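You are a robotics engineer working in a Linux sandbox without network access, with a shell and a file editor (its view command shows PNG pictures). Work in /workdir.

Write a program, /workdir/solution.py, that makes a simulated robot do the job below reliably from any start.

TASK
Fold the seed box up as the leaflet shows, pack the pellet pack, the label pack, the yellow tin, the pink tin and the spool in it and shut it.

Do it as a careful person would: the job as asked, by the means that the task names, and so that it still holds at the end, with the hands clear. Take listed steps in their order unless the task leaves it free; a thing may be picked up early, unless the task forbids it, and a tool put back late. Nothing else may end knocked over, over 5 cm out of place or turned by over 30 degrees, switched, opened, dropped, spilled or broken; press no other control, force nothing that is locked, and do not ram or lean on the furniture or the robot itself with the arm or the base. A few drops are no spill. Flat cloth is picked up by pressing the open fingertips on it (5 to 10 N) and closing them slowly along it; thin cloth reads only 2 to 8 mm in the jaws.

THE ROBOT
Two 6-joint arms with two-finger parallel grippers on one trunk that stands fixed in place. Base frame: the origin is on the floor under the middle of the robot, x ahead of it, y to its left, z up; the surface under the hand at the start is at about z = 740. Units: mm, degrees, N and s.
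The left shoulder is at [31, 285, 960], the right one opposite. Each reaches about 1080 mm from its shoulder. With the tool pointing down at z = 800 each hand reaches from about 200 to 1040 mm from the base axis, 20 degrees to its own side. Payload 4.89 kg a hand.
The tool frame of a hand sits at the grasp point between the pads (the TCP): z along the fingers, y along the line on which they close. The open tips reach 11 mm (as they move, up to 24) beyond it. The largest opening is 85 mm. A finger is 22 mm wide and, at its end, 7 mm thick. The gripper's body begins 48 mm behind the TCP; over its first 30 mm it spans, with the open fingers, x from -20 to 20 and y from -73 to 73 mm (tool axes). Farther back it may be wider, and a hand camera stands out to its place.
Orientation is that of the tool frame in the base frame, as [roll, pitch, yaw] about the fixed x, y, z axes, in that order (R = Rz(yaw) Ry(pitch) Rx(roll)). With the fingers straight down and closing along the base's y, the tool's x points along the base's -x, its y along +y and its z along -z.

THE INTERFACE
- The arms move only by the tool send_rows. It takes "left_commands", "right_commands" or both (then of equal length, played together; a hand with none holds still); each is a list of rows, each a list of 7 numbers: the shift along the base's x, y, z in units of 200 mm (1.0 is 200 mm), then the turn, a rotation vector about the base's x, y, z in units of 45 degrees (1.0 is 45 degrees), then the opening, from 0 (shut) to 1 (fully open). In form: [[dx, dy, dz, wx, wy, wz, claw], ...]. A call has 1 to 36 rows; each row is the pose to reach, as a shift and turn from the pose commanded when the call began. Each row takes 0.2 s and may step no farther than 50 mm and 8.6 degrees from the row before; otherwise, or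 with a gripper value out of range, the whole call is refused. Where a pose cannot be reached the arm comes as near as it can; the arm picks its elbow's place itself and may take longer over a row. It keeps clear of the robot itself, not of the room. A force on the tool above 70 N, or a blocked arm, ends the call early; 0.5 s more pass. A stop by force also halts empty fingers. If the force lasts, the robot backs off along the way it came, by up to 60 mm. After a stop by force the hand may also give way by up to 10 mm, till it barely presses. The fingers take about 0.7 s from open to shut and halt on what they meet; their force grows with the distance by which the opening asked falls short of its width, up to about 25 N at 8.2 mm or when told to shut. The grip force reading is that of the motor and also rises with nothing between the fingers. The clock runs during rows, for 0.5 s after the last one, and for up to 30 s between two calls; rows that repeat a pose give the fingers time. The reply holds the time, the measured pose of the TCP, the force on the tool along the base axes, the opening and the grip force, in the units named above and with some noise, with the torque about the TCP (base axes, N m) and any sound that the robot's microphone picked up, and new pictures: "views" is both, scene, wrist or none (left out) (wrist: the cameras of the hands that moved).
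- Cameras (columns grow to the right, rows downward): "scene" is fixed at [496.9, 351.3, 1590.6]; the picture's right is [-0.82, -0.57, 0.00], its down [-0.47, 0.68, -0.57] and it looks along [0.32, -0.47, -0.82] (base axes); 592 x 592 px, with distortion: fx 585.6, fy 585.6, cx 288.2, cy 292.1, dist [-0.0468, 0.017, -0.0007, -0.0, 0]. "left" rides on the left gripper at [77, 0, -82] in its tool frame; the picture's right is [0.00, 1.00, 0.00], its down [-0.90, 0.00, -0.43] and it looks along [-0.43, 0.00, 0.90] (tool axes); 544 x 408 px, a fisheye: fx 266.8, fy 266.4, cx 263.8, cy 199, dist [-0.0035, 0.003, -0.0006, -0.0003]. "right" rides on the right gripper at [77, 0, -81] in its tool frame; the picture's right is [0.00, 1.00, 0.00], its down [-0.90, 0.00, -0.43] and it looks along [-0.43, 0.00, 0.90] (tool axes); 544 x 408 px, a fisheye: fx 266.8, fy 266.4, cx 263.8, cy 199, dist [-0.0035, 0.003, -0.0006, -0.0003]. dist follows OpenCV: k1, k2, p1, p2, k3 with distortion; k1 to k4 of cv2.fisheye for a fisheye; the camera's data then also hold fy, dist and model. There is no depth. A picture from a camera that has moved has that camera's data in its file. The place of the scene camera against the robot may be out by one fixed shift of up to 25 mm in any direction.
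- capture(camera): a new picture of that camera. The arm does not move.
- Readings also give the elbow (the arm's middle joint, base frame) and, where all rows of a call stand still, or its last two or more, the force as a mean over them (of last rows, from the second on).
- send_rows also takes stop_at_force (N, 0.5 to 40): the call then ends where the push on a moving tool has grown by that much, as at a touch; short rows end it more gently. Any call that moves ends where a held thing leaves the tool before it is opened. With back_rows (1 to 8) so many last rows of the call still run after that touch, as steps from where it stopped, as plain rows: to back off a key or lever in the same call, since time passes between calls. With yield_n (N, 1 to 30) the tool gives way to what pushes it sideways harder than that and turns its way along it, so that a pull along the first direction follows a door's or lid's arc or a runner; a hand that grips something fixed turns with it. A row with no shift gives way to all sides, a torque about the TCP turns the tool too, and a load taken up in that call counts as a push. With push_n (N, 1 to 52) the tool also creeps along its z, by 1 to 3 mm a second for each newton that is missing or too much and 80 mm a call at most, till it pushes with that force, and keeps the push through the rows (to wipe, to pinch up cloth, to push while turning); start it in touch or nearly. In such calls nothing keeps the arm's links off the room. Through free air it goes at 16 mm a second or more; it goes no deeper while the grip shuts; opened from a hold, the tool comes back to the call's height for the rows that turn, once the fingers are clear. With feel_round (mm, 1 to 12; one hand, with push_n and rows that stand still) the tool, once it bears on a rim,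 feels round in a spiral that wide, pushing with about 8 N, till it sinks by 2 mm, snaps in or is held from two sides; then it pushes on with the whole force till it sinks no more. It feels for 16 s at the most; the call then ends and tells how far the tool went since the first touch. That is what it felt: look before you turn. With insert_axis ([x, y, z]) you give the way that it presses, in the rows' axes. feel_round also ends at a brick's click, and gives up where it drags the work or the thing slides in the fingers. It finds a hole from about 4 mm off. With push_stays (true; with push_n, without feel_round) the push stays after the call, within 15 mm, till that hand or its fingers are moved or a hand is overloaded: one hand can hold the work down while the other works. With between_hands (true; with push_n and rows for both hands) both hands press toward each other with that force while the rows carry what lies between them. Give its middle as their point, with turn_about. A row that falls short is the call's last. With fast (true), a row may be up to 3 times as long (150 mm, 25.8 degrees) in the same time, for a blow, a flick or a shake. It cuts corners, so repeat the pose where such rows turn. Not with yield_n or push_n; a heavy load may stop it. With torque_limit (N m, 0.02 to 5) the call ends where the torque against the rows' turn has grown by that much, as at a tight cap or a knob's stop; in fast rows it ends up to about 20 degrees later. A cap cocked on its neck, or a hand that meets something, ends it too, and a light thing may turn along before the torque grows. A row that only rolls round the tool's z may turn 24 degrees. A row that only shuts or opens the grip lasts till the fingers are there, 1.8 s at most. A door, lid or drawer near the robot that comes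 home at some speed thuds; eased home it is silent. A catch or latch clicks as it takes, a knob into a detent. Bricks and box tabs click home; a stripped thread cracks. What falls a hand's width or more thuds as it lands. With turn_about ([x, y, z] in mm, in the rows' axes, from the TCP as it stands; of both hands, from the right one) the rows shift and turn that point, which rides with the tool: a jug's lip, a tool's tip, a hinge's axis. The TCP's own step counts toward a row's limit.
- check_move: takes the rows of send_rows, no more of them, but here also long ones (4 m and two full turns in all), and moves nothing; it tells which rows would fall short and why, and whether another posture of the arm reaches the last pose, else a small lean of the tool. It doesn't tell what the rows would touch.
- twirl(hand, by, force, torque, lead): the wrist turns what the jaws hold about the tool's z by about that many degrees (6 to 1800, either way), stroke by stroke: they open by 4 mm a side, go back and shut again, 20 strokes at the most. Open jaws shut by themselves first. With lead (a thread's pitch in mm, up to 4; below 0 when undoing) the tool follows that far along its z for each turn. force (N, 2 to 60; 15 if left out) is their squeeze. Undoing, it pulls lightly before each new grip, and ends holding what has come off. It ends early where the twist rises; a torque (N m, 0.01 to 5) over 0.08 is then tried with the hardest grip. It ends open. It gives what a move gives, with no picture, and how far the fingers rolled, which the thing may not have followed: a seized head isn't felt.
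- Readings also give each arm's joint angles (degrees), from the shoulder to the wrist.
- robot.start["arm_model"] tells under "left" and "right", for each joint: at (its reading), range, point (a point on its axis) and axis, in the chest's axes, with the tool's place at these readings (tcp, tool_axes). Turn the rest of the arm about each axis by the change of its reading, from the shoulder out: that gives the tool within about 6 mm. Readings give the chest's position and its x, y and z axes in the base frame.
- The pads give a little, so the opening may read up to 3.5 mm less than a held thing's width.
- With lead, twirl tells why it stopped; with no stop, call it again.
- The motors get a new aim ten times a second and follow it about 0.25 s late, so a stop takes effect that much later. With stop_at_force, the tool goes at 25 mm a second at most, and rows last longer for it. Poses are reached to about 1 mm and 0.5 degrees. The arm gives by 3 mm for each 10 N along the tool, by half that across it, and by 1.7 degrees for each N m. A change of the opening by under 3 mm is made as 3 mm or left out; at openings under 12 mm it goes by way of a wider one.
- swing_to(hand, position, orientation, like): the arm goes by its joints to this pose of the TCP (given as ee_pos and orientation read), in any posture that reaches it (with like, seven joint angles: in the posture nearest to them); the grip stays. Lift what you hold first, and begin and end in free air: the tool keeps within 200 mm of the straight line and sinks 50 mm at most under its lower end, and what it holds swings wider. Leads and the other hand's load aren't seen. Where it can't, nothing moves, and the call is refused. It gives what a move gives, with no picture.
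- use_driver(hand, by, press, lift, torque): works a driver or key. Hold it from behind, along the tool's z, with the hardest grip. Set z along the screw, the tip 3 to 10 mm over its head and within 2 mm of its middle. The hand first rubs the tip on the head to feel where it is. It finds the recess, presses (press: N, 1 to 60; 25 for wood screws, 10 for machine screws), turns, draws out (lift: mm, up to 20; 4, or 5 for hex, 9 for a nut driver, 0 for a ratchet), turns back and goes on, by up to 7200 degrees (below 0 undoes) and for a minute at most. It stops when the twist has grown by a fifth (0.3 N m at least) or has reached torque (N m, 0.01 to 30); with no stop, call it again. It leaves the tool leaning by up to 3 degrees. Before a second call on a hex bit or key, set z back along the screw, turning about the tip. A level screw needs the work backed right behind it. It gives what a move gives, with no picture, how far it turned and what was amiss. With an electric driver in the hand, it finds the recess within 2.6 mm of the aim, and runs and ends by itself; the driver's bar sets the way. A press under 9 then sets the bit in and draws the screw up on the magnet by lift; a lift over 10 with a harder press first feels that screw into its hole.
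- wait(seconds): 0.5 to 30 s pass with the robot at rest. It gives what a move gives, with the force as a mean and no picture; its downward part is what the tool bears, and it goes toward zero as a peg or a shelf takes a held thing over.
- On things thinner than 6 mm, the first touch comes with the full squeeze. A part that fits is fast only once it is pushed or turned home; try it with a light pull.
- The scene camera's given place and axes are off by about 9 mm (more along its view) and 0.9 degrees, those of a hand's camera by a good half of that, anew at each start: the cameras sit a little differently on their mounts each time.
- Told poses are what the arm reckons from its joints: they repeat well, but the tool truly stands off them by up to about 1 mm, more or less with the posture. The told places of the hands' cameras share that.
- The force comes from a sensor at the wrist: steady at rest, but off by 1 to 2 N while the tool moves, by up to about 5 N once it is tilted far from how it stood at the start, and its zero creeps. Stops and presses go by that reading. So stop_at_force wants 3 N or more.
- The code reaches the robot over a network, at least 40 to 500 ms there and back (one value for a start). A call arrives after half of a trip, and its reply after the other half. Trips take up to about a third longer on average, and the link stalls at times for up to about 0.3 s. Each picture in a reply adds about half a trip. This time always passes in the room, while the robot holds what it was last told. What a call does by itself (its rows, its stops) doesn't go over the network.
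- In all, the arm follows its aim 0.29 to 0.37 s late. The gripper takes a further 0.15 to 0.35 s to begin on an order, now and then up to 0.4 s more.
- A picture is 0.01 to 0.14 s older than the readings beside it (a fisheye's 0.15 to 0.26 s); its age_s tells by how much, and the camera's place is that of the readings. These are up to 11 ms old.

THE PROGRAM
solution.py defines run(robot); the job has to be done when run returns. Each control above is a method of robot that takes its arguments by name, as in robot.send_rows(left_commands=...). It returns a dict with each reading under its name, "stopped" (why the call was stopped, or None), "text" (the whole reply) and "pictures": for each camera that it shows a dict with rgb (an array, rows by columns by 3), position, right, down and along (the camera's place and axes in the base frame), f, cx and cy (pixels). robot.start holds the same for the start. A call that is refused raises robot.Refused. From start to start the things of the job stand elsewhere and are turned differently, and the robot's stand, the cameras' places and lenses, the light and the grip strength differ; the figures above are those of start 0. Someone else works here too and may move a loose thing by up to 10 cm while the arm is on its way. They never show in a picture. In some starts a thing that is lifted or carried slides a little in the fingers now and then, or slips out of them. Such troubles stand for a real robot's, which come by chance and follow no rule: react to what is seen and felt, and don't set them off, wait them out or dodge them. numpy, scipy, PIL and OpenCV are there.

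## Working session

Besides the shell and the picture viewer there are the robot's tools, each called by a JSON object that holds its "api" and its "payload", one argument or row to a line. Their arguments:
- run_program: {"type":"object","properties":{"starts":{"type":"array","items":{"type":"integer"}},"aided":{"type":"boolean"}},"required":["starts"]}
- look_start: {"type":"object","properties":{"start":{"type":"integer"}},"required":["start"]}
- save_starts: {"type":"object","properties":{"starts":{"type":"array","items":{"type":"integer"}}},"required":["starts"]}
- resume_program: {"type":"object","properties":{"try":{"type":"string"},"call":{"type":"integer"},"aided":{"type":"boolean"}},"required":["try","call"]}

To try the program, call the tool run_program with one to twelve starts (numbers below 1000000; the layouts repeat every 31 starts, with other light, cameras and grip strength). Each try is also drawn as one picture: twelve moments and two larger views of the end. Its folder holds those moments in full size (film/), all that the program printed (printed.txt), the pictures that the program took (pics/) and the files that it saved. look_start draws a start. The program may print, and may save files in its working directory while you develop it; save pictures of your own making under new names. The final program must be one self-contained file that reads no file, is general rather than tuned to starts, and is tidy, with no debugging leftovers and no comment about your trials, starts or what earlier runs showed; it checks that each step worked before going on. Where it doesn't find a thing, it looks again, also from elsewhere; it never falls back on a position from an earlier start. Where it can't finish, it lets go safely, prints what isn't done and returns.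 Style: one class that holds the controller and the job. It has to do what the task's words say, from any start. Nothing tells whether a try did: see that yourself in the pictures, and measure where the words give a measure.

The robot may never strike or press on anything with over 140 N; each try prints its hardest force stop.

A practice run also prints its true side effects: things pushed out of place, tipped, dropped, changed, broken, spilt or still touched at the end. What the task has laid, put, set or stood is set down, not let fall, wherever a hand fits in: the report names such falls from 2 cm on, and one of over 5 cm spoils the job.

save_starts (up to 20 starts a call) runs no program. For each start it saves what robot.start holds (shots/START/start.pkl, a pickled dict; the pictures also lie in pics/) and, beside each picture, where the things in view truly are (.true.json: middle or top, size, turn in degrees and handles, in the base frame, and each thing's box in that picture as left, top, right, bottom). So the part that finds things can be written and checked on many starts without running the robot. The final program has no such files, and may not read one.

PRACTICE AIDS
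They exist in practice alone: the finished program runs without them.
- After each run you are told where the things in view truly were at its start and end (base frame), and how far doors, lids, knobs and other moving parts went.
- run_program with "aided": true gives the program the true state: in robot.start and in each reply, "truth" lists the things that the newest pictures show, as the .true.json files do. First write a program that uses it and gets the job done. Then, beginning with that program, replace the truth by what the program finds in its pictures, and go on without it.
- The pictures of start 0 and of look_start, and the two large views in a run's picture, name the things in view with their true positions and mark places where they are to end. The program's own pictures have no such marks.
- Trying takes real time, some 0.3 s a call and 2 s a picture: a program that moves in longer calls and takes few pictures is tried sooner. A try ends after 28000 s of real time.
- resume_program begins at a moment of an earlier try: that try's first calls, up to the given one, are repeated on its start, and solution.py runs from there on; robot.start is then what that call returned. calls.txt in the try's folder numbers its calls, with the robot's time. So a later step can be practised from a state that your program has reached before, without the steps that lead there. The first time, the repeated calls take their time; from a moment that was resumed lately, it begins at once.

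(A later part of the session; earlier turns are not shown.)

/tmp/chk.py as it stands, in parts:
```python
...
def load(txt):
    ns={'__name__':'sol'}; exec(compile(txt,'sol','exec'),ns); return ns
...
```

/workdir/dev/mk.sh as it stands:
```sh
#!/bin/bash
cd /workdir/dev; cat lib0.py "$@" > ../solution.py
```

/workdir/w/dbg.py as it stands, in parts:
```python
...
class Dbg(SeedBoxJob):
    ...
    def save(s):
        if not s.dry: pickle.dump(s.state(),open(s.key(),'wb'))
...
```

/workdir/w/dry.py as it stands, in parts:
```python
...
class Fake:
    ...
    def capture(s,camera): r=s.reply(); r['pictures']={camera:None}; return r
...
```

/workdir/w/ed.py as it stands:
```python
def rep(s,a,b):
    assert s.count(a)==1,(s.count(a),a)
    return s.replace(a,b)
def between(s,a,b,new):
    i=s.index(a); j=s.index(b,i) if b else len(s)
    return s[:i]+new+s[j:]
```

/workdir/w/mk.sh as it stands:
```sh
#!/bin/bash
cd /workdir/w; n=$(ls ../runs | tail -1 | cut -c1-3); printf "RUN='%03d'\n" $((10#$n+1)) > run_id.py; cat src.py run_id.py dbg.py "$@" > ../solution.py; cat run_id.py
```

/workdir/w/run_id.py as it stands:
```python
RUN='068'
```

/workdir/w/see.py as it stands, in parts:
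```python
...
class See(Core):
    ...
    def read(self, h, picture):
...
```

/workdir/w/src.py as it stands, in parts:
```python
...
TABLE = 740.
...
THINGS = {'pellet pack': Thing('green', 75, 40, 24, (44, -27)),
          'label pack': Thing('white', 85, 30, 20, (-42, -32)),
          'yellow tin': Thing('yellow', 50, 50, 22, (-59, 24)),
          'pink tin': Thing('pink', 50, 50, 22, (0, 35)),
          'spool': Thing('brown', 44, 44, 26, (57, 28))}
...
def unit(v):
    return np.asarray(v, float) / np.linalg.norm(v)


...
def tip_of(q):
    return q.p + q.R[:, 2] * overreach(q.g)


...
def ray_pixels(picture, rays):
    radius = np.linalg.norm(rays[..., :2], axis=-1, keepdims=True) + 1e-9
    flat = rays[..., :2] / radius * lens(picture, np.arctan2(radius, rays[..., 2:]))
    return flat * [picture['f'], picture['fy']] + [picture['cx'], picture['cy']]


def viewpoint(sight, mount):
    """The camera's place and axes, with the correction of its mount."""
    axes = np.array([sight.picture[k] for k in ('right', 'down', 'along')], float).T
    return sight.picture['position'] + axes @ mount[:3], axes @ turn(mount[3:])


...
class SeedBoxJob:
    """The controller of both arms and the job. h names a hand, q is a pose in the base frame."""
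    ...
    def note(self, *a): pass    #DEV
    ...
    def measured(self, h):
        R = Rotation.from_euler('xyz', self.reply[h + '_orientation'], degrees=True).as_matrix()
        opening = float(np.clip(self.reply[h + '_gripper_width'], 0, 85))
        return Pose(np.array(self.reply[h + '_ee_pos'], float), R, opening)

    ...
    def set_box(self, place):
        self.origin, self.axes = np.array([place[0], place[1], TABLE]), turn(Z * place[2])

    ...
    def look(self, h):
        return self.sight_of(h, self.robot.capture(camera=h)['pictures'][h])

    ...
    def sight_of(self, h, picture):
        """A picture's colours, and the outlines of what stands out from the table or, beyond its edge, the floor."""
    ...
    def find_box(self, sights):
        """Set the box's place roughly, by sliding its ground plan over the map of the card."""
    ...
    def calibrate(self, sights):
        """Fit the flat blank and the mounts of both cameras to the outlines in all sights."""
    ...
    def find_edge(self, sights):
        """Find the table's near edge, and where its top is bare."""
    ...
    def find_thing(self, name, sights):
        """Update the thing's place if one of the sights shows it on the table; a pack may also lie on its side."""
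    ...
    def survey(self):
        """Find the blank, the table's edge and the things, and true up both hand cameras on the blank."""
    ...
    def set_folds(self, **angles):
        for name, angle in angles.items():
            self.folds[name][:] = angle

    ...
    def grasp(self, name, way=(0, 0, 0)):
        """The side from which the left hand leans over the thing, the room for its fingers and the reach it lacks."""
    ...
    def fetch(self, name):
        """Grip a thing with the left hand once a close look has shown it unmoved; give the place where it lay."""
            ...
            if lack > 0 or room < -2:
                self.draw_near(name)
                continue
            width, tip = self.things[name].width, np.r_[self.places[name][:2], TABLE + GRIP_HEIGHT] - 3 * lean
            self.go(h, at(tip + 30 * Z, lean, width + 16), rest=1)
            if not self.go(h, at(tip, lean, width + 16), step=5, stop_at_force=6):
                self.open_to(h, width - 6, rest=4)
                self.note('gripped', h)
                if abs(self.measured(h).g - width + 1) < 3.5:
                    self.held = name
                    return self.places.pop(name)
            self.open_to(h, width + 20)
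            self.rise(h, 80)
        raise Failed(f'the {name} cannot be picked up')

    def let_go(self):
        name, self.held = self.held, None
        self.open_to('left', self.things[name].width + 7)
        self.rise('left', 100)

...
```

View /tmp/m.png

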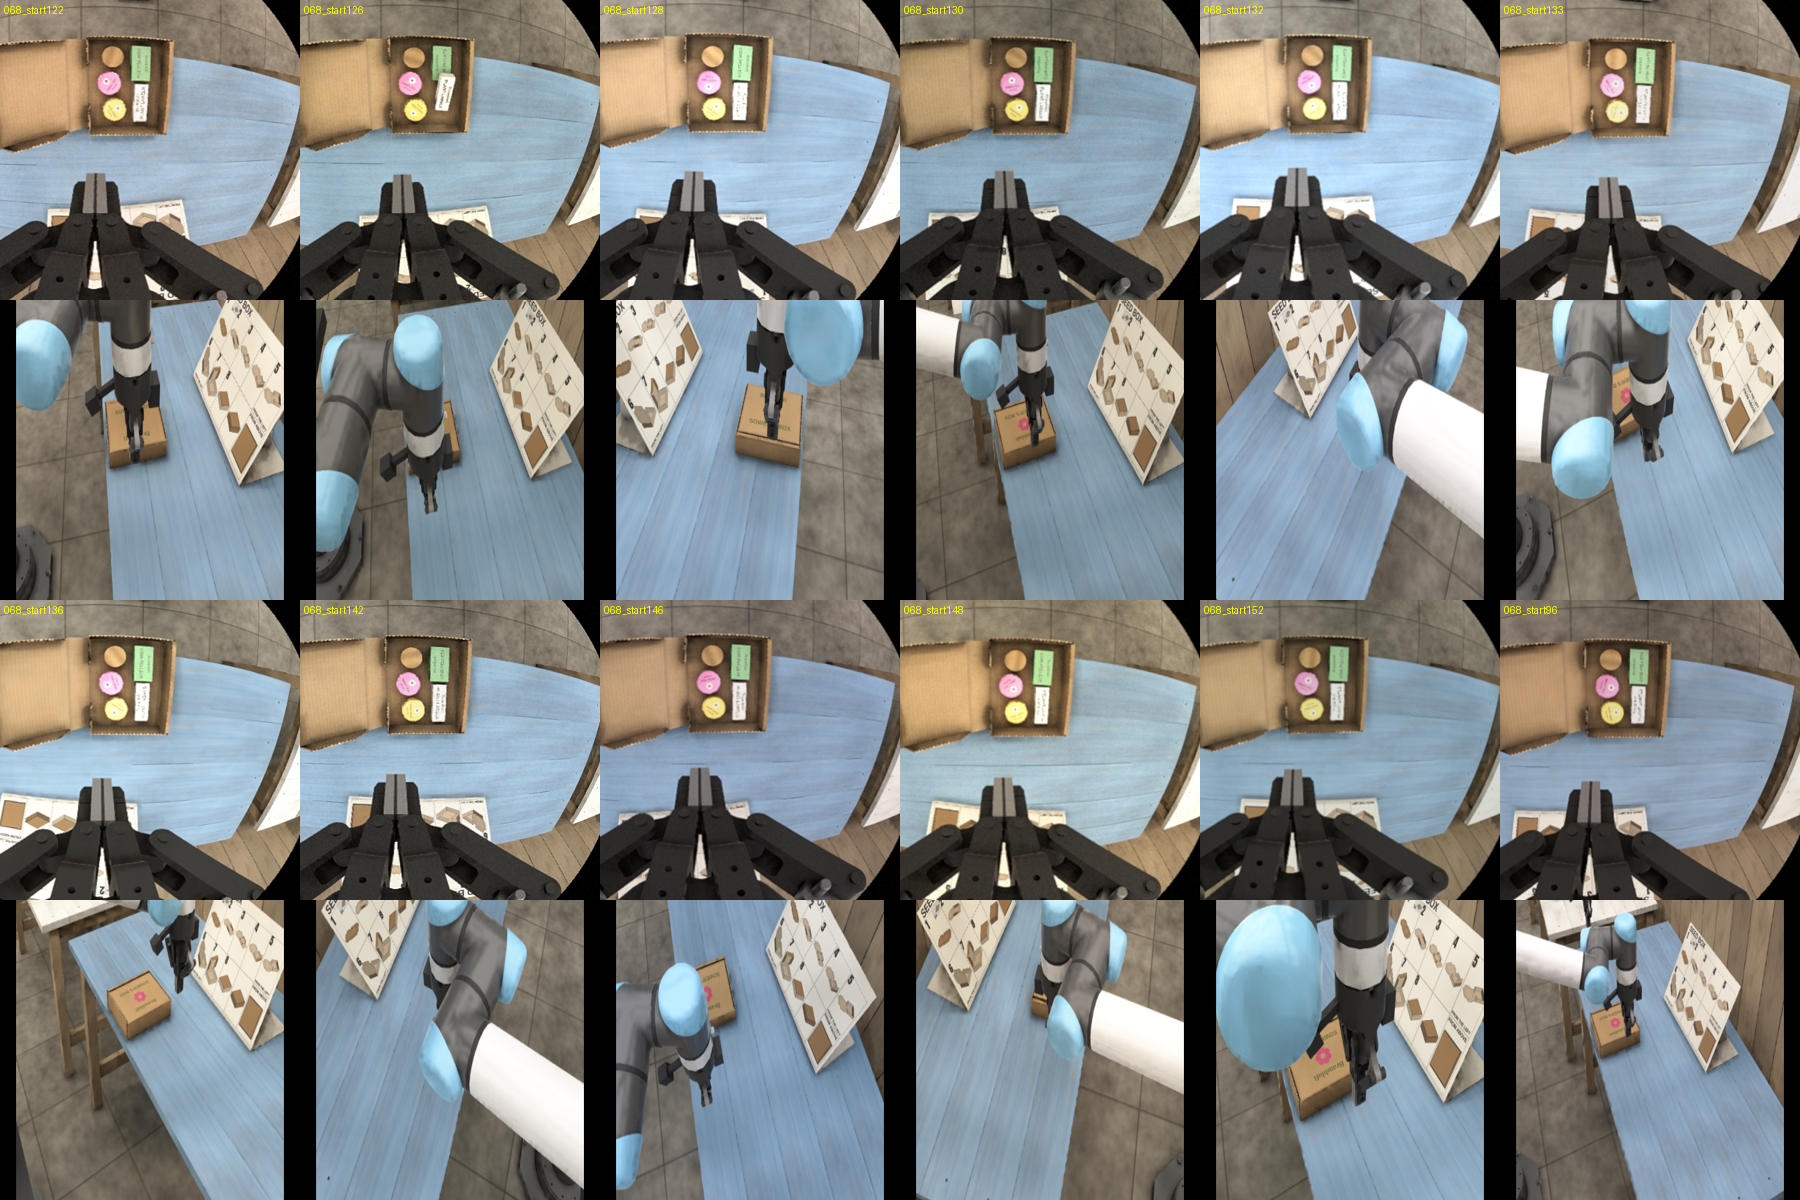

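```bash
cd /workdir/runs/068_start126; ls pics | grep png | tail -14 | tr '\n' ' '; awk '$1>=250 && $1<=325' calls.txt | awk '{printf "%s:%s%s ", $1,$2,($4=="capture"?"C":"")}'; cd /workdir/w; cat > /tmp/chk3.py <<'EOF'
import glob,pickle,numpy as np,json,sys
from PIL import Image
np.set_printoptions(precision=1,suppress=True)
ns={'__name__':'sol'}; exec(compile(open('/workdir/w/src.py').read(),'sol','exec'),ns)
class R: start=pickle.load(open('/workdir/shots/0/start.pkl','rb'))
def pic(f):
    d=json.load(open(f[:-4]+'.json')); d['rgb']=np.array(Image.open(f).convert('RGB')); return ('left' if 'left' in f else 'right'),d
run='068_start126'
fs=[f for f in sorted(glob.glob(f'/workdir/runs/{run}/pics/*.png')) if 'scene' not in f and '/000_' not in f]
j=ns['SeedBoxJob'](R); j.note=lambda *a: print('  ',*a[1:4]) if a[0]=='thing' and a[1]=='label pack' else None
S=[j.sight_of(*pic(f)) for f in fs[:6]]
print('\n',run,j.find_box(S) and j.calibrate(S) and j.find_edge(S))
for n in ns['THINGS']: j.find_thing(n,S)
j.set_box([660,-141,180]); j.set_folds(side=89,front=89,rim=88,liner=91,back=36)
L=[f for f in fs[6:] if 'left' in f]
for f in L: print(f[-12:],end=''); j.find_thing('label pack',[j.sight_of(*pic(f))])
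W=Image.new('RGB',(544*3,408))
W.paste(Image.open(L[-5]),(0,0)); W.paste(Image.open(L[-4]),(544,0)); W.paste(Image.open(fs[-3]).crop((220,30,400,210)).resize((408,408),Image.LANCZOS),(1088,0)); W.save('/tmp/m.png')
EOF
python /tmp/chk3.py
```

```text
237_right.png 257_right.png 277_right.png 283_right.png 298_right.png 302_left.png 309_left.png 321_left.png 334_left.png 346_left.png 358_left.png 371_right.png 397_right.png 399_right.png 250:658.5 251:662.5 252:662.7C 253:665.1 254:667.3 255:672.9 256:673.0C 257:677.6 258:679.1 259:680.5 260:682.7 261:683.9 262:687.3 263:687.4C 264:688.9 265:690.9 266:693.3 267:696.3 268:698.5 269:701.7 270:703.7 271:705.3 272:706.8 273:709.2 274:709.4C 275:711.5 276:713.5 277:715.7 278:718.0 279:720.0 280:722.3 281:724.1 282:727.1 283:729.1 284:730.6 285:732.4 286:734.6 287:734.7C 288:736.1 289:738.1 290:740.3 291:742.7 292:745.1 293:748.2 294:750.2 295:751.8 296:753.6 297:755.6 298:755.7C 299:757.1 300:759.1 301:761.2 302:764.0 303:766.4 304:769.3 305:771.1 306:772.7 307:774.5 308:777.5 309:777.6C 310:779.0 311:781.0 312:783.4 313:786.6 314:789.0 315:792.0 316:794.0 317:795.6 318:797.4 319:799.0 320:800.6 321:803.4 322:803.5C 323:810.0 324:814.6 325:816.8 
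 068_start126 True
   label pack 0.9262741415490536 [701.1 213.7 -34.6]
302_left.png   label pack 0.31894131495868566 [1101.4 -758.6   36.1]
309_left.png   label pack 0 None
321_left.png   label pack 0.7678046028126482 [700.5 212.3 145. ]
334_left.png   label pack 0 None
346_left.png   label pack 0 None
358_left.png   label pack 0.24850593898267143 [1140.   123.8  158.8]
```

View /tmp/m.png

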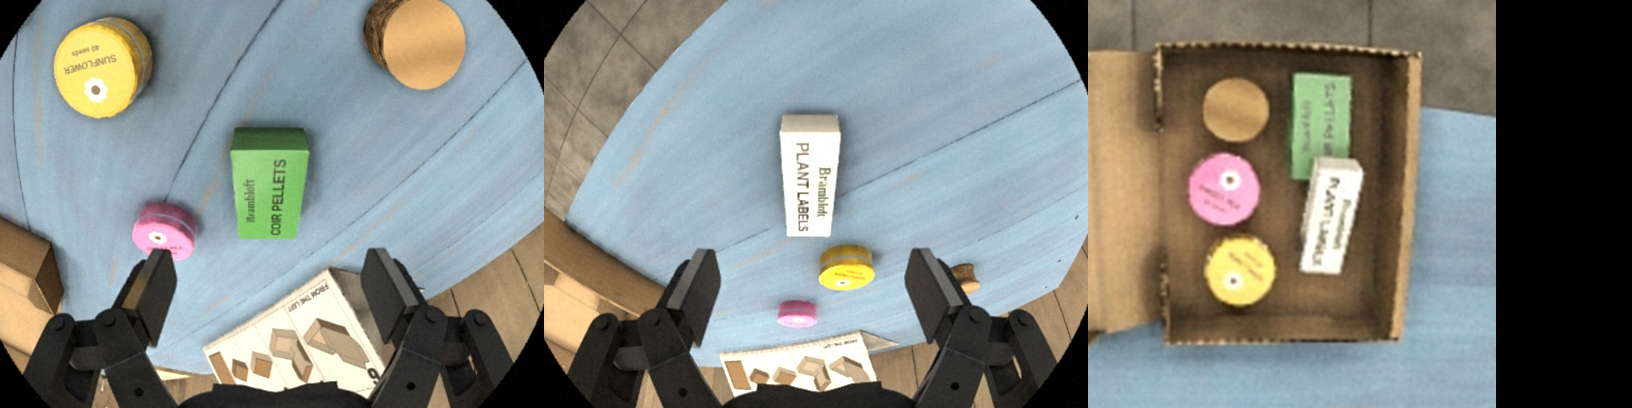

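```bash
cd /workdir/w; cat > t3.py <<'EOF'
def run(robot):
    s=SeedBoxJob(robot); s.set_box([660,-141,180]); q=s.measured('left')
    r=robot.capture(camera='left')
    for t in r['truth']:
        if t['name']=='label pack':
            lean=unit(q.R[:,0]*[1,1,0]); d=np.array(t['centre'])-tip_of(q)
            print({k:v for k,v in t.items() if k in('centre','yaw','tilt')},'from tip: along',(d@lean).round(1),'up',d[2].round(1),'opening',q.g,'tip',tip_of(q))
EOF
./mk.sh t3.py
```

```text
RUN='069'
```

{"api": "resume_program", "payload": {
  "try": "068_start126",
  "call": 277,
  "aided": true
}}

```text
start 126: the program ran to its end; ended at 716 s after 1 calls; force stops 0; side effects: sb labels is still touched; picture: runs/069_start126/film.png
truly, at the start (base frame, mm): seed box middle [739.0, -177.0, 741.0], turned 177.0 degrees; pellet pack middle [976.0, 115.0, 752.0], turned 122.0 degrees; seed box inside top [739.0, -178.0, 743.0], turned 177.0 degrees; label pack middle [700.0, 213.0, 750.0], turned -35.0 degrees; yellow tin middle [806.0, 182.0, 751.0], turned -148.0 degrees; pink tin middle [881.0, 71.0, 751.0], turned 39.0 degrees; spool middle [928.0, 275.0, 753.0], turned -121.0 degrees; seed box right side middle [612.0, -169.0, 741.0], turned to 0.0 degrees (shut 90.0, open 0.0); seed box right back ear middle [606.0, -281.0, 741.0], turned to 0.0 degrees (shut 90.0, open 0.0); seed box right front ear middle [619.0, -57.0, 741.0], turned to -0.0 degrees (shut 90.0, open 0.0); seed box back wall middle [733.0, -289.0, 741.0], turned to -0.0 degrees (shut 90.0, open 0.0); seed box front wall middle [746.0, -65.0, 741.0], turned to -0.0 degrees (shut 90.0, open 0.0); seed box wall top middle [747.0, -36.0, 741.0], turned to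 -0.0 degrees (shut 90.0, open 0.0); seed box inner wall middle [749.0, -8.0, 741.0], turned to -0.0 degrees (shut 90.0, open 0.0); seed box left side middle [866.0, -184.0, 741.0], turned to 0.0 degrees (shut 90.0, open 0.0); seed box right lid wing middle [610.0, -392.0, 741.0], turned to 0.0 degrees (shut 90.0, open 0.0)
truly, at the end (base frame, mm): seed box middle [660.0, -140.0, 741.0], turned -180.0 degrees; pellet pack middle [614.0, -113.0, 755.0], turned 180.0 degrees; seed box inside top [660.0, -141.0, 743.0], turned -180.0 degrees; label pack middle [658.0, 243.0, 750.0], turned -35.0 degrees; yellow tin middle [806.0, 182.0, 751.0], turned -148.0 degrees; pink tin middle [881.0, 71.0, 751.0], turned 39.0 degrees; spool middle [928.0, 275.0, 753.0], turned -121.0 degrees; seed box lid flap middle [660.0, -396.0, 885.0], turned to 68.6 degrees (shut 90.0, open 0.0); seed box right lid wing middle [564.0, -326.0, 836.0], turned to 92.0 degrees (shut 90.0, open 0.0); seed box lid middle [660.0, -334.0, 818.0], turned to -0.6 degrees (shut 90.0, open 0.0); seed box left lid wing middle [756.0, -326.0, 836.0], turned to 94.8 degrees (shut 90.0, open 0.0); seed box front wall middle [660.0, -53.0, 767.0], turned to 89.4 degrees (shut 90.0, open 0.0); seed box wall top middle [660.0, -56.0, 793.0], turned to 87.1 degrees (shut 90.0, open 0.0); seed box inner wall middle [660.0, -60.0, 768.0], turned to 92.1 degrees (shut 90.0, open 0.0); seed box right front ear middle [588.0, -56.0, 767.0], turned to 89.6 degrees (shut 90.0, open 0.0); seed box back wall middle [660.0, -247.0, 756.0], turned to 35.6 degrees (shut 90.0, open 0.0)
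truly, parts that move: seed box right side turns from 90 (shut) to 0 (open) degrees: 0 at the start, 0 to 151.9 on the way, 89.6 at the end; seed box right back ear turns from 90 (shut) to 0 (open) degrees: 0 at the start, -47.7 to 169.3 on the way, 90.2 at the end; seed box right front ear turns from 90 (shut) to 0 (open) degrees: -0 at the start, -47.7 to 163.3 on the way, 89.6 at the end; seed box back wall turns from 90 (shut) to 0 (open) degrees: -0 at the start, -0.1 to 36.4 on the way, 35.6 at the end; seed box front wall turns from 90 (shut) to 0 (open) degrees: -0 at the start, -0 to 90.5 on the way, 89.4 at the end; seed box wall top turns from 90 (shut) to 0 (open) degrees: -0 at the start, -0.1 to 98 on the way, 87.1 at the end; seed box inner wall turns from 90 (shut) to 0 (open) degrees: -0 at the start, -0 to 109.5 on the way, 92.1 at the end; seed box left side turns from 90 (shut) to 0 (open) degrees: 0 at the start, 0 to 151.5 on the way, 89.6 at the end
{'centre': [658.0, 243.0, 750.0], 'yaw': -35.0, 'tilt': 0} from tip: along 55.7 up 2.5 opening 29.3 tip [703.8 211.3 747.5]
```

{"api": "resume_program", "payload": {
  "try": "068_start126",
  "call": 279,
  "aided": true
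}}

```text
start 126: the program ran to its end; ended at 720 s after 1 calls; force stops 0; side effects: sb labels is still touched; picture: runs/070_start126/film.png
truly, at the start (base frame, mm): seed box middle [739.0, -177.0, 741.0], turned 177.0 degrees; pellet pack middle [976.0, 115.0, 752.0], turned 122.0 degrees; seed box inside top [739.0, -178.0, 743.0], turned 177.0 degrees; label pack middle [700.0, 213.0, 750.0], turned -35.0 degrees; yellow tin middle [806.0, 182.0, 751.0], turned -148.0 degrees; pink tin middle [881.0, 71.0, 751.0], turned 39.0 degrees; spool middle [928.0, 275.0, 753.0], turned -121.0 degrees; seed box right side middle [612.0, -169.0, 741.0], turned to 0.0 degrees (shut 90.0, open 0.0); seed box right back ear middle [606.0, -281.0, 741.0], turned to 0.0 degrees (shut 90.0, open 0.0); seed box right front ear middle [619.0, -57.0, 741.0], turned to -0.0 degrees (shut 90.0, open 0.0); seed box back wall middle [733.0, -289.0, 741.0], turned to -0.0 degrees (shut 90.0, open 0.0); seed box front wall middle [746.0, -65.0, 741.0], turned to -0.0 degrees (shut 90.0, open 0.0); seed box wall top middle [747.0, -36.0, 741.0], turned to -0.0 degrees (shut 90.0, open 0.0); seed box inner wall middle [749.0, -8.0, 741.0], turned to -0.0 degrees (shut 90.0, open 0.0); seed box left side middle [866.0, -184.0, 741.0], turned to 0.0 degrees (shut 90.0, open 0.0); seed box right lid wing middle [610.0, -392.0, 741.0], turned to 0.0 degrees (shut 90.0, open 0.0)
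truly, at the end (base frame, mm): seed box middle [660.0, -140.0, 741.0], turned -180.0 degrees; pellet pack middle [614.0, -113.0, 755.0], turned 180.0 degrees; seed box inside top [660.0, -141.0, 743.0], turned -180.0 degrees; label pack middle [650.0, -109.0, 804.0], turned 1.0 degrees; yellow tin middle [806.0, 182.0, 751.0], turned -148.0 degrees; pink tin middle [881.0, 71.0, 751.0], turned 39.0 degrees; spool middle [928.0, 275.0, 753.0], turned -121.0 degrees; seed box wall top middle [660.0, -56.0, 793.0], turned to 87.1 degrees (shut 90.0, open 0.0); seed box inner wall middle [660.0, -60.0, 768.0], turned to 92.1 degrees (shut 90.0, open 0.0); seed box front wall middle [660.0, -53.0, 767.0], turned to 89.4 degrees (shut 90.0, open 0.0); seed box left side middle [762.0, -140.0, 767.0], turned to 89.6 degrees (shut 90.0, open 0.0); seed box left back ear middle [733.0, -223.0, 767.0], turned to 89.8 degrees (shut 90.0, open 0.0); seed box right front ear middle [588.0, -56.0, 767.0], turned to 89.6 degrees (shut 90.0, open 0.0); seed box lid flap middle [660.0, -396.0, 885.0], turned to 68.6 degrees (shut 90.0, open 0.0); seed box right side middle [558.0, -140.0, 767.0], turned to 89.6 degrees (shut 90.0, open 0.0); seed box back wall middle [660.0, -247.0, 756.0], turned to 35.6 degrees (shut 90.0, open 0.0)
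truly, parts that move: seed box right side turns from 90 (shut) to 0 (open) degrees: 0 at the start, 0 to 89.6 on the way, 89.6 at the end; seed box right back ear turns from 90 (shut) to 0 (open) degrees: 0 at the start, 0 to 0 on the way, 0 at the end; seed box right front ear turns from 90 (shut) to 0 (open) degrees: -0 at the start, -0 to 89.6 on the way, 89.6 at the end; seed box back wall turns from 90 (shut) to 0 (open) degrees: -0 at the start, -0 to 35.6 on the way, 35.6 at the end; seed box front wall turns from 90 (shut) to 0 (open) degrees: -0 at the start, -0 to 89.4 on the way, 89.4 at the end; seed box wall top turns from 90 (shut) to 0 (open) degrees: -0 at the start, -0 to 87.1 on the way, 87.1 at the end; seed box inner wall turns from 90 (shut) to 0 (open) degrees: -0 at the start, -0 to 92.1 on the way, 92.1 at the end; seed box left side turns from 90 (shut) to 0 (open) degrees: 0 at the start, 0 to 89.6 on the way, 89.6 at the end
{'centre': [650.0, -109.0, 804.0], 'yaw': 1.0, 'tilt': 0} from tip: along 54.9 up 2.5 opening 29.3 tip [ 704.9 -108.3  801.5]
```

```bash
cd /workdir/w; cat > /tmp/e.py <<'EOF'
from ed import *
s=open('src.py').read()
s=rep(s,"""                if abs(self.measured(h).g - width + 1) < 3.5:
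""","""                if abs(self.measured(h).g - width + 1) < 3.5 and abs(self.off_middle(name, tip + 3 * lean, lean)) < 8:
""")
s=rep(s,"""    def let_go(self):
""","""    def off_middle(self, name, middle, lean):
        \"\"\"How far a gripped thing lies from this middle toward the camera, by where the table shows again.\"\"\"
        sight, steps = self.look('left'), np.arange(110)
        eye, axes = viewpoint(sight, self.mount['left'])
        pixels = ray_pixels(sight.picture, (np.r_[middle[:2], TABLE] + np.outer(steps, lean) - eye) @ axes)
        table = map_coordinates(np.float32(sight.masks['table']), pixels.T[::-1], order=1) > .5
        self.note('table edge', name, steps[table][:1] - self.things[name].length / 2, table.sum())
        return steps[table][0] - self.things[name].length / 2 if table.any() else 0

    def let_go(self):
""")
open('src.py','w').write(s)
EOF
PYTHONPATH=. python /tmp/e.py; cat > t3.py <<'EOF'
class E(Dbg):
    bias=0; out=None
    def find_thing(s,n,sights):
        ok=super().find_thing(n,sights)
        if ok and s.bias: s.places[n][:2]-=s.bias*s.grasp(n)[0][:2]
        return ok
    def off_middle(s,n,m,lean):
        v=super().off_middle(n,m,lean); t=s.seen.get(n)
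        s.out.append(f"{n[:3]} {v:.0f}/"+(f"{(np.array(t['centre'])-m)@lean:.0f}" if t else '?')); return 0
def run(robot):
    s=E(robot); s.out=[]; s.survey(); s.headroom=110
    for n in THINGS:
        for b in ((0,14,-14) if 'pack' in n else (0,)):
            s.bias=b
            try: p=s.fetch(n); s.let_go(); s.places[n]=p
            except Failed as e: s.out.append(str(e))
    print('measured/true:',', '.join(s.out))
EOF
./mk.sh t3.py
```

```text
RUN='071'
```

{"api": "run_program", "payload": {
  "starts": [126,133,142,136,114,132],
  "aided": true
}}

```text
start 126: the program ran to its end; ended at 151 s after 95 calls; force stops 0; side effects: none; picture: runs/071_start126/film.png
truly, at the start (base frame, mm): seed box middle [739.0, -177.0, 741.0], turned 177.0 degrees; pellet pack middle [976.0, 115.0, 752.0], turned 122.0 degrees; seed box inside top [739.0, -178.0, 743.0], turned 177.0 degrees; label pack middle [700.0, 213.0, 750.0], turned -35.0 degrees; yellow tin middle [806.0, 182.0, 751.0], turned -148.0 degrees; pink tin middle [881.0, 71.0, 751.0], turned 39.0 degrees; spool middle [928.0, 275.0, 753.0], turned -121.0 degrees; seed box right side middle [612.0, -169.0, 741.0], turned to 0.0 degrees (shut 90.0, open 0.0); seed box right back ear middle [606.0, -281.0, 741.0], turned to 0.0 degrees (shut 90.0, open 0.0); seed box right front ear middle [619.0, -57.0, 741.0], turned to -0.0 degrees (shut 90.0, open 0.0); seed box back wall middle [733.0, -289.0, 741.0], turned to -0.0 degrees (shut 90.0, open 0.0); seed box front wall middle [746.0, -65.0, 741.0], turned to -0.0 degrees (shut 90.0, open 0.0); seed box wall top middle [747.0, -36.0, 741.0], turned to -0.0 degrees (shut 90.0, open 0.0); seed box inner wall middle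 [749.0, -8.0, 741.0], turned to -0.0 degrees (shut 90.0, open 0.0); seed box left side middle [866.0, -184.0, 741.0], turned to 0.0 degrees (shut 90.0, open 0.0); seed box right lid wing middle [610.0, -392.0, 741.0], turned to 0.0 degrees (shut 90.0, open 0.0)
truly, at the end (base frame, mm): seed box middle [739.0, -177.0, 741.0], turned 177.0 degrees; pellet pack middle [922.0, 157.0, 752.0], turned 122.0 degrees; seed box inside top [739.0, -178.0, 743.0], turned 177.0 degrees; label pack middle [699.0, 212.0, 750.0], turned -35.0 degrees; yellow tin middle [806.0, 182.0, 751.0], turned -147.0 degrees; pink tin middle [880.0, 70.0, 751.0], turned 38.0 degrees; spool middle [927.0, 274.0, 753.0], turned -121.0 degrees; seed box lid flap middle [721.0, -498.0, 741.0], turned to 0.0 degrees (shut 90.0, open 0.0); seed box right lid wing middle [610.0, -392.0, 741.0], turned to 0.0 degrees (shut 90.0, open 0.0); seed box lid middle [727.0, -396.0, 741.0], turned to 0.0 degrees (shut 90.0, open 0.0); seed box left lid wing middle [843.0, -406.0, 741.0], turned to 0.0 degrees (shut 90.0, open 0.0); seed box back wall middle [733.0, -289.0, 741.0], turned to -0.0 degrees (shut 90.0, open 0.0); seed box right back ear middle [606.0, -281.0, 741.0], turned to 0.0 degrees (shut 90.0, open 0.0); seed box inner wall middle [749.0, -8.0, 741.0], turned to -0.0 degrees (shut 90.0, open 0.0); seed box left front ear middle [873.0, -72.0, 741.0], turned to -0.0 degrees (shut 90.0, open 0.0); seed box left back ear middle [860.0, -296.0, 741.0], turned to 0.0 degrees (shut 90.0, open 0.0)
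truly, parts that move: seed box right side turns from 90 (shut) to 0 (open) degrees: 0 at the start, 0 to 0 on the way, 0 at the end; seed box right back ear turns from 90 (shut) to 0 (open) degrees: 0 at the start, 0 to 0 on the way, 0 at the end; seed box right front ear turns from 90 (shut) to 0 (open) degrees: -0 at the start, -0 to -0 on the way, -0 at the end; seed box back wall turns from 90 (shut) to 0 (open) degrees: -0 at the start, -0 to -0 on the way, -0 at the end; seed box front wall turns from 90 (shut) to 0 (open) degrees: -0 at the start, -0 to -0 on the way, -0 at the end; seed box wall top turns from 90 (shut) to 0 (open) degrees: -0 at the start, -0 to -0 on the way, -0 at the end; seed box inner wall turns from 90 (shut) to 0 (open) degrees: -0 at the start, -0 to -0 on the way, -0 at the end; seed box left side turns from 90 (shut) to 0 (open) degrees: 0 at the start, 0 to 0 on the way, 0 at the end
log 587
measured/true: pel 0/1, pel 16/15, pel -14/-12, lab 0/1, lab 14/16, lab -14/-13, yel -17/1, pin -18/0, spo 0/1

start 133: the program ran to its end; ended at 179 s after 96 calls; force stops 0; side effects: none; picture: runs/071_start133/film.png
truly, at the start (base frame, mm): seed box middle [752.0, -245.0, 741.0], turned 173.0 degrees; pellet pack middle [655.0, 28.0, 752.0], turned -159.0 degrees; seed box inside top [752.0, -247.0, 743.0], turned 173.0 degrees; label pack middle [860.0, 242.0, 750.0], turned 96.0 degrees; yellow tin middle [898.0, 75.0, 751.0], turned -42.0 degrees; pink tin middle [952.0, -24.0, 751.0], turned 1.0 degrees; spool middle [638.0, 169.0, 753.0], turned 156.0 degrees; seed box right side middle [626.0, -229.0, 741.0], turned to 0.0 degrees (shut 90.0, open 0.0); seed box right back ear middle [612.0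, -340.0, 741.0], turned to 0.0 degrees (shut 90.0, open 0.0); seed box right front ear middle [640.0, -117.0, 741.0], turned to -0.0 degrees (shut 90.0, open 0.0); seed box back wall middle [738.0, -356.0, 741.0], turned to -0.0 degrees (shut 90.0, open 0.0); seed box front wall middle [766.0, -134.0, 741.0], turned to -0.0 degrees (shut 90.0, open 0.0); seed box wall top middle [770.0, -105.0, 741.0], turned to -0.0 degrees (shut 90.0, open 0.0); seed box right lid wing middle [608.0, -451.0, 741.0], turned to 0.0 degrees (shut 90.0, open 0.0); seed box inner wall middle [773.0, -77.0, 741.0], turned to -0.0 degrees (shut 90.0, open 0.0); seed box lid middle [724.0, -462.0, 741.0], turned to 0.0 degrees (shut 90.0, open 0.0)
truly, at the end (base frame, mm): seed box middle [752.0, -245.0, 741.0], turned 173.0 degrees; pellet pack middle [655.0, 30.0, 752.0], turned -160.0 degrees; seed box inside top [752.0, -247.0, 743.0], turned 173.0 degrees; label pack middle [861.0, 241.0, 750.0], turned 96.0 degrees; yellow tin middle [899.0, 76.0, 751.0], turned -42.0 degrees; pink tin middle [883.0, -16.0, 751.0], turned 2.0 degrees; spool middle [639.0, 170.0, 753.0], turned 156.0 degrees; seed box lid flap middle [712.0, -564.0, 741.0], turned to 0.0 degrees (shut 90.0, open 0.0); seed box lid middle [724.0, -462.0, 741.0], turned to 0.0 degrees (shut 90.0, open 0.0); seed box right lid wing middle [608.0, -451.0, 741.0], turned to 0.0 degrees (shut 90.0, open 0.0); seed box left lid wing middle [840.0, -480.0, 741.0], turned to 0.0 degrees (shut 90.0, open 0.0); seed box back wall middle [738.0, -356.0, 741.0], turned to -0.0 degrees (shut 90.0, open 0.0); seed box right back ear middle [612.0, -340.0, 741.0], turned to 0.0 degrees (shut 90.0, open 0.0); seed box inner wall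 middle [773.0, -77.0, 741.0], turned to -0.0 degrees (shut 90.0, open 0.0); seed box right front ear middle [640.0, -117.0, 741.0], turned to -0.0 degrees (shut 90.0, open 0.0); seed box left back ear middle [864.0, -372.0, 741.0], turned to 0.0 degrees (shut 90.0, open 0.0)
truly, parts that move: seed box right side turns from 90 (shut) to 0 (open) degrees: 0 at the start, 0 to 0 on the way, 0 at the end; seed box right back ear turns from 90 (shut) to 0 (open) degrees: 0 at the start, 0 to 0 on the way, 0 at the end; seed box right front ear turns from 90 (shut) to 0 (open) degrees: -0 at the start, -0 to -0 on the way, -0 at the end; seed box back wall turns from 90 (shut) to 0 (open) degrees: -0 at the start, -0 to -0 on the way, -0 at the end; seed box front wall turns from 90 (shut) to 0 (open) degrees: -0 at the start, -0 to -0 on the way, -0 at the end; seed box wall top turns from 90 (shut) to 0 (open) degrees: -0 at the start, -0 to -0 on the way, -0 at the end; seed box right lid wing turns from 90 (shut) to 0 (open) degrees: 0 at the start, 0 to 0 on the way, 0 at the end; seed box inner wall turns from 90 (shut) to 0 (open) degrees: -0 at the start, -0 to -0 on the way, -0 at the end
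log 744
measured/true: pel -0/3, pel 14/17, pel -10/-11, lab 0/4, lab 16/18, lab -14/-11, yel -1/3, pin -1/3, spo 0/4

start 142: the program ran to its end; ended at 160 s after 89 calls; force stops 0; side effects: none; picture: runs/071_start142/film.png
truly, at the start (base frame, mm): seed box middle [776.0, -158.0, 741.0], turned 179.0 degrees; pellet pack middle [830.0, 189.0, 752.0], turned -130.0 degrees; seed box inside top [776.0, -160.0, 743.0], turned 179.0 degrees; label pack middle [652.0, 338.0, 750.0], turned 66.0 degrees; yellow tin middle [726.0, 146.0, 751.0], turned -21.0 degrees; pink tin middle [867.0, 94.0, 751.0], turned 3.0 degrees; spool middle [762.0, 295.0, 753.0], turned 96.0 degrees; seed box right back ear middle [647.0, -268.0, 741.0], turned to 0.0 degrees (shut 90.0, open 0.0); seed box right side middle [649.0, -156.0, 741.0], turned to 0.0 degrees (shut 90.0, open 0.0); seed box right lid wing middle [655.0, -379.0, 741.0], turned to 0.0 degrees (shut 90.0, open 0.0); seed box back wall middle [774.0, -270.0, 741.0], turned to -0.0 degrees (shut 90.0, open 0.0); seed box right front ear middle [651.0, -43.0, 741.0], turned to -0.0 degrees (shut 90.0, open 0.0); seed box lid middle [772.0, -377.0, 741.0], turned to 0.0 degrees (shut 90.0, open 0.0); seed box front wall middle [778.0, -46.0, 741.0], turned to -0.0 degrees (shut 90.0, open 0.0); seed box wall top middle [779.0, -17.0, 741.0], turned to -0.0 degrees (shut 90.0, open 0.0); seed box lid flap middle [770.0, -480.0, 741.0], turned to 0.0 degrees (shut 90.0, open 0.0)
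truly, at the end (base frame, mm): seed box middle [776.0, -158.0, 741.0], turned 179.0 degrees; pellet pack middle [829.0, 190.0, 752.0], turned -130.0 degrees; seed box inside top [776.0, -160.0, 743.0], turned 179.0 degrees; label pack middle [651.0, 338.0, 750.0], turned 65.0 degrees; yellow tin middle [726.0, 146.0, 751.0], turned -20.0 degrees; pink tin middle [867.0, 95.0, 751.0], turned 3.0 degrees; spool middle [762.0, 295.0, 753.0], turned 96.0 degrees; seed box lid flap middle [770.0, -480.0, 741.0], turned to 0.0 degrees (shut 90.0, open 0.0); seed box right lid wing middle [655.0, -379.0, 741.0], turned to 0.0 degrees (shut 90.0, open 0.0); seed box lid middle [772.0, -377.0, 741.0], turned to 0.0 degrees (shut 90.0, open 0.0); seed box inner wall middle [779.0, 11.0, 741.0], turned to -0.0 degrees (shut 90.0, open 0.0); seed box wall top middle [779.0, -17.0, 741.0], turned to -0.0 degrees (shut 90.0, open 0.0); seed box right back ear middle [647.0, -268.0, 741.0], turned to 0.0 degrees (shut 90.0, open 0.0); seed box left lid wing middle [889.0, -383.0, 741.0], turned to 0.0 degrees (shut 90.0, open 0.0); seed box back wall middle [774.0, -270.0, 741.0], turned to -0.0 degrees (shut 90.0, open 0.0); seed box front wall middle [778.0, -46.0, 741.0], turned to -0.0 degrees (shut 90.0, open 0.0)
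truly, parts that move: seed box right back ear turns from 90 (shut) to 0 (open) degrees: 0 at the start, 0 to 0 on the way, 0 at the end; seed box right side turns from 90 (shut) to 0 (open) degrees: 0 at the start, 0 to 0 on the way, 0 at the end; seed box right lid wing turns from 90 (shut) to 0 (open) degrees: 0 at the start, 0 to 0 on the way, 0 at the end; seed box back wall turns from 90 (shut) to 0 (open) degrees: -0 at the start, -0 to -0 on the way, -0 at the end; seed box right front ear turns from 90 (shut) to 0 (open) degrees: -0 at the start, -0 to -0 on the way, -0 at the end; seed box lid turns from 90 (shut) to 0 (open) degrees: 0 at the start, 0 to 0 on the way, 0 at the end; seed box front wall turns from 90 (shut) to 0 (open) degrees: -0 at the start, -0 to -0 on the way, -0 at the end; seed box wall top turns from 90 (shut) to 0 (open) degrees: -0 at the start, -0 to -0 on the way, -0 at the end
log 107
measured/true: pel 0/-1, pel 14/13, pel -14/-14, lab -0/-0, lab 14/14, lab -14/-13, yel 1/0, pin 0/0, spo 1/1

start 136: the program ran to its end; ended at 194 s after 99 calls; force stops 0; side effects: none; picture: runs/071_start136/film.png
truly, at the start (base frame, mm): seed box middle [734.0, -289.0, 741.0], turned 168.0 degrees; pellet pack middle [855.0, 36.0, 752.0], turned -15.0 degrees; seed box inside top [733.0, -290.0, 743.0], turned 168.0 degrees; label pack middle [694.0, 192.0, 750.0], turned -121.0 degrees; yellow tin middle [717.0, -10.0, 751.0], turned -136.0 degrees; pink tin middle [900.0, 143.0, 751.0], turned -179.0 degrees; spool middle [696.0, 69.0, 753.0], turned 13.0 degrees; seed box back wall middle [711.0, -398.0, 741.0], turned to -0.0 degrees (shut 90.0, open 0.0); seed box right back ear middle [586.0, -372.0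, 741.0], turned to 0.0 degrees (shut 90.0, open 0.0); seed box right side middle [609.0, -262.0, 741.0], turned to 0.0 degrees (shut 90.0, open 0.0); seed box lid middle [688.0, -503.0, 741.0], turned to 0.0 degrees (shut 90.0, open 0.0); seed box left back ear middle [835.0, -424.0, 741.0], turned to 0.0 degrees (shut 90.0, open 0.0); seed box right lid wing middle [573.0, -482.0, 741.0], turned to 0.0 degrees (shut 90.0, open 0.0); seed box left side middle [858.0, -315.0, 741.0], turned to 0.0 degrees (shut 90.0, open 0.0); seed box left lid wing middle [802.0, -530.0, 741.0], turned to 0.0 degrees (shut 90.0, open 0.0); seed box front wall middle [757.0, -179.0, 741.0], turned to -0.0 degrees (shut 90.0, open 0.0)
truly, at the end (base frame, mm): seed box middle [734.0, -289.0, 741.0], turned 168.0 degrees; pellet pack middle [856.0, 38.0, 752.0], turned -14.0 degrees; seed box inside top [733.0, -290.0, 743.0], turned 168.0 degrees; label pack middle [692.0, 194.0, 750.0], turned -120.0 degrees; yellow tin middle [717.0, -9.0, 751.0], turned -136.0 degrees; pink tin middle [901.0, 144.0, 751.0], turned -179.0 degrees; spool middle [696.0, 70.0, 753.0], turned 12.0 degrees; seed box lid flap middle [667.0, -603.0, 741.0], turned to 0.0 degrees (shut 90.0, open 0.0); seed box lid middle [688.0, -503.0, 741.0], turned to 0.0 degrees (shut 90.0, open 0.0); seed box right lid wing middle [573.0, -482.0, 741.0], turned to 0.0 degrees (shut 90.0, open 0.0); seed box left lid wing middle [802.0, -530.0, 741.0], turned to 0.0 degrees (shut 90.0, open 0.0); seed box inner wall middle [769.0, -123.0, 741.0], turned to -0.0 degrees (shut 90.0, open 0.0); seed box back wall middle [711.0, -398.0, 741.0], turned to -0.0 degrees (shut 90.0, open 0.0); seed box wall top middle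 [763.0, -150.0, 741.0], turned to -0.0 degrees (shut 90.0, open 0.0); seed box right front ear middle [633.0, -152.0, 741.0], turned to -0.0 degrees (shut 90.0, open 0.0); seed box right back ear middle [586.0, -372.0, 741.0], turned to 0.0 degrees (shut 90.0, open 0.0)
truly, parts that move: seed box back wall turns from 90 (shut) to 0 (open) degrees: -0 at the start, -0 to -0 on the way, -0 at the end; seed box right back ear turns from 90 (shut) to 0 (open) degrees: 0 at the start, 0 to 0 on the way, 0 at the end; seed box right side turns from 90 (shut) to 0 (open) degrees: 0 at the start, 0 to 0 on the way, 0 at the end; seed box lid turns from 90 (shut) to 0 (open) degrees: 0 at the start, 0 to 0 on the way, 0 at the end; seed box left back ear turns from 90 (shut) to 0 (open) degrees: 0 at the start, 0 to 0 on the way, 0 at the end; seed box right lid wing turns from 90 (shut) to 0 (open) degrees: 0 at the start, 0 to 0 on the way, 0 at the end; seed box left side turns from 90 (shut) to 0 (open) degrees: 0 at the start, 0 to 0 on the way, 0 at the end; seed box left lid wing turns from 90 (shut) to 0 (open) degrees: 0 at the start, 0 to 0 on the way, 0 at the end
log 971
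measured/true: pel -0/2, pel 14/16, pel -14/-12, lab -0/2, lab 14/16, lab -14/-12, yel 0/2, pin -1/1, spo 0/2

start 114: the program ran to its end; ended at 145 s after 96 calls; force stops 0; side effects: none; picture: runs/071_start114/film.png
truly, at the start (base frame, mm): seed box middle [761.0, -228.0, 741.0], turned 157.0 degrees; pellet pack middle [823.0, 139.0, 752.0], turned 145.0 degrees; seed box inside top [761.0, -230.0, 743.0], turned 157.0 degrees; label pack middle [980.0, 4.0, 750.0], turned -160.0 degrees; yellow tin middle [821.0, 312.0, 751.0], turned -136.0 degrees; pink tin middle [727.0, 118.0, 751.0], turned 18.0 degrees; spool middle [949.0, 144.0, 753.0], turned -83.0 degrees; seed box right back ear middle [601.0, -282.0, 741.0], turned to 0.0 degrees (shut 90.0, open 0.0); seed box right side middle [644.0, -179.0, 741.0], turned to 0.0 degrees (shut 90.0, open 0.0); seed box right lid wing middle [567.0, -388.0, 741.0], turned to 0.0 degrees (shut 90.0, open 0.0); seed box back wall middle [718.0, -332.0, 741.0], turned to -0.0 degrees (shut 90.0, open 0.0); seed box right front ear middle [688.0, -75.0, 741.0], turned to -0.0 degrees (shut 90.0, open 0.0); seed box lid middle [676.0, -430.0, 741.0], turned to -0.0 degrees (shut 90.0, open 0.0); seed box front wall middle [805.0, -125.0, 741.0], turned to -0.0 degrees (shut 90.0, open 0.0); seed box wall top middle [816.0, -98.0, 741.0], turned to -0.0 degrees (shut 90.0, open 0.0); seed box inner wall middle [827.0, -72.0, 741.0], turned to -0.0 degrees (shut 90.0, open 0.0)
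truly, at the end (base frame, mm): seed box middle [761.0, -228.0, 741.0], turned 157.0 degrees; pellet pack middle [825.0, 141.0, 752.0], turned 146.0 degrees; seed box inside top [761.0, -230.0, 743.0], turned 157.0 degrees; label pack middle [880.0, 52.0, 750.0], turned -160.0 degrees; yellow tin middle [821.0, 313.0, 751.0], turned -135.0 degrees; spool middle [949.0, 145.0, 753.0], turned -83.0 degrees; seed box lid flap middle [636.0, -525.0, 741.0], turned to 0.0 degrees (shut 90.0, open 0.0); seed box lid middle [676.0, -430.0, 741.0], turned to -0.0 degrees (shut 90.0, open 0.0); seed box left lid wing middle [783.0, -479.0, 741.0], turned to 0.0 degrees (shut 90.0, open 0.0); seed box right lid wing middle [567.0, -388.0, 741.0], turned to 0.0 degrees (shut 90.0, open 0.0); seed box inner wall middle [827.0, -72.0, 741.0], turned to -0.0 degrees (shut 90.0, open 0.0); seed box back wall middle [718.0, -332.0, 741.0], turned to -0.0 degrees (shut 90.0, open 0.0); seed box wall top middle [816.0, -98.0, 741.0], turned to -0.0 degrees (shut 90.0, open 0.0); seed box left back ear middle [835.0, -381.0, 741.0], turned to 0.0 degrees (shut 90.0, open 0.0); seed box front wall middle [805.0, -125.0, 741.0], turned to -0.0 degrees (shut 90.0, open 0.0); seed box right back ear middle [601.0, -282.0, 741.0], turned to 0.0 degrees (shut 90.0, open 0.0)
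truly, parts that move: seed box right back ear turns from 90 (shut) to 0 (open) degrees: 0 at the start, 0 to 0 on the way, 0 at the end; seed box right side turns from 90 (shut) to 0 (open) degrees: 0 at the start, 0 to 0 on the way, 0 at the end; seed box right lid wing turns from 90 (shut) to 0 (open) degrees: 0 at the start, 0 to 0 on the way, 0 at the end; seed box back wall turns from 90 (shut) to 0 (open) degrees: -0 at the start, -0 to -0 on the way, -0 at the end; seed box right front ear turns from 90 (shut) to 0 (open) degrees: -0 at the start, -0 to -0 on the way, -0 at the end; seed box lid turns from 90 (shut) to 0 (open) degrees: -0 at the start, -0 to -0 on the way, -0 at the end; seed box front wall turns from 90 (shut) to 0 (open) degrees: -0 at the start, -0 to -0 on the way, -0 at the end; seed box wall top turns from 90 (shut) to 0 (open) degrees: -0 at the start, -0 to -0 on the way, -0 at the end
log 310
measured/true: pel 2/-1, pel 16/14, pel -12/-15, lab -0/-2, lab 14/13, lab -14/-16, yel -20/-1, pin 0/-2, spo 1/-1

start 132: the program ran to its end; ended at 153 s after 96 calls; force stops 0; side effects: none; picture: runs/071_start132/film.png
truly, at the start (base frame, mm): seed box middle [802.0, -141.0, 741.0], turned -177.0 degrees; pellet pack middle [635.0, 17.0, 752.0], turned -171.0 degrees; seed box inside top [802.0, -143.0, 743.0], turned -177.0 degrees; label pack middle [806.0, 192.0, 750.0], turned 17.0 degrees; yellow tin middle [668.0, 204.0, 751.0], turned 99.0 degrees; pink tin middle [931.0, 175.0, 751.0], turned -73.0 degrees; spool middle [1038.0, 201.0, 753.0], turned 36.0 degrees; seed box right side middle [675.0, -148.0, 741.0], turned to 0.0 degrees (shut 90.0, open 0.0); seed box right back ear middle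 [682.0, -260.0, 741.0], turned to 0.0 degrees (shut 90.0, open 0.0); seed box right front ear middle [669.0, -36.0, 741.0], turned to -0.0 degrees (shut 90.0, open 0.0); seed box back wall middle [809.0, -253.0, 741.0], turned to -0.0 degrees (shut 90.0, open 0.0); seed box right lid wing middle [699.0, -370.0, 741.0], turned to 0.0 degrees (shut 90.0, open 0.0); seed box front wall middle [795.0, -29.0, 741.0], turned to -0.0 degrees (shut 90.0, open 0.0); seed box wall top middle [794.0, 0.0, 741.0], turned to -0.0 degrees (shut 90.0, open 0.0); seed box inner wall middle [792.0, 28.0, 741.0], turned to -0.0 degrees (shut 90.0, open 0.0); seed box lid middle [815.0, -360.0, 741.0], turned to 0.0 degrees (shut 90.0, open 0.0)
truly, at the end (base frame, mm): seed box middle [802.0, -141.0, 741.0], turned -177.0 degrees; pellet pack middle [635.0, 18.0, 752.0], turned -172.0 degrees; seed box inside top [802.0, -143.0, 743.0], turned -177.0 degrees; label pack middle [806.0, 193.0, 750.0], turned 16.0 degrees; yellow tin middle [668.0, 204.0, 751.0], turned 99.0 degrees; pink tin middle [931.0, 175.0, 751.0], turned -73.0 degrees; spool middle [963.0, 249.0, 753.0], turned 36.0 degrees; seed box lid flap middle [821.0, -462.0, 741.0], turned to 0.0 degrees (shut 90.0, open 0.0); seed box right lid wing middle [699.0, -370.0, 741.0], turned to 0.0 degrees (shut 90.0, open 0.0); seed box left front ear middle [922.0, -21.0, 741.0], turned to -0.0 degrees (shut 90.0, open 0.0); seed box inner wall middle [792.0, 28.0, 741.0], turned to -0.0 degrees (shut 90.0, open 0.0); seed box lid middle [815.0, -360.0, 741.0], turned to 0.0 degrees (shut 90.0, open 0.0); seed box wall top middle [794.0, 0.0, 741.0], turned to -0.0 degrees (shut 90.0, open 0.0); seed box right back ear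 middle [682.0, -260.0, 741.0], turned to 0.0 degrees (shut 90.0, open 0.0); seed box front wall middle [795.0, -29.0, 741.0], turned to -0.0 degrees (shut 90.0, open 0.0); seed box back wall middle [809.0, -253.0, 741.0], turned to -0.0 degrees (shut 90.0, open 0.0)
truly, parts that move: seed box right side turns from 90 (shut) to 0 (open) degrees: 0 at the start, 0 to 0 on the way, 0 at the end; seed box right back ear turns from 90 (shut) to 0 (open) degrees: 0 at the start, 0 to 0 on the way, 0 at the end; seed box right front ear turns from 90 (shut) to 0 (open) degrees: -0 at the start, -0 to -0 on the way, -0 at the end; seed box back wall turns from 90 (shut) to 0 (open) degrees: -0 at the start, -0 to -0 on the way, -0 at the end; seed box right lid wing turns from 90 (shut) to 0 (open) degrees: 0 at the start, 0 to 0 on the way, 0 at the end; seed box front wall turns from 90 (shut) to 0 (open) degrees: -0 at the start, -0 to -0 on the way, -0 at the end; seed box wall top turns from 90 (shut) to 0 (open) degrees: -0 at the start, -0 to -0 on the way, -0 at the end; seed box inner wall turns from 90 (shut) to 0 (open) degrees: -0 at the start, -0 to -0 on the way, -0 at the end
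log 089
measured/true: pel 0/2, pel 14/16, pel -14/-12, lab -0/2, lab 14/16, lab -14/-12, yel 0/3, pin 0/2, spo 1/2
```

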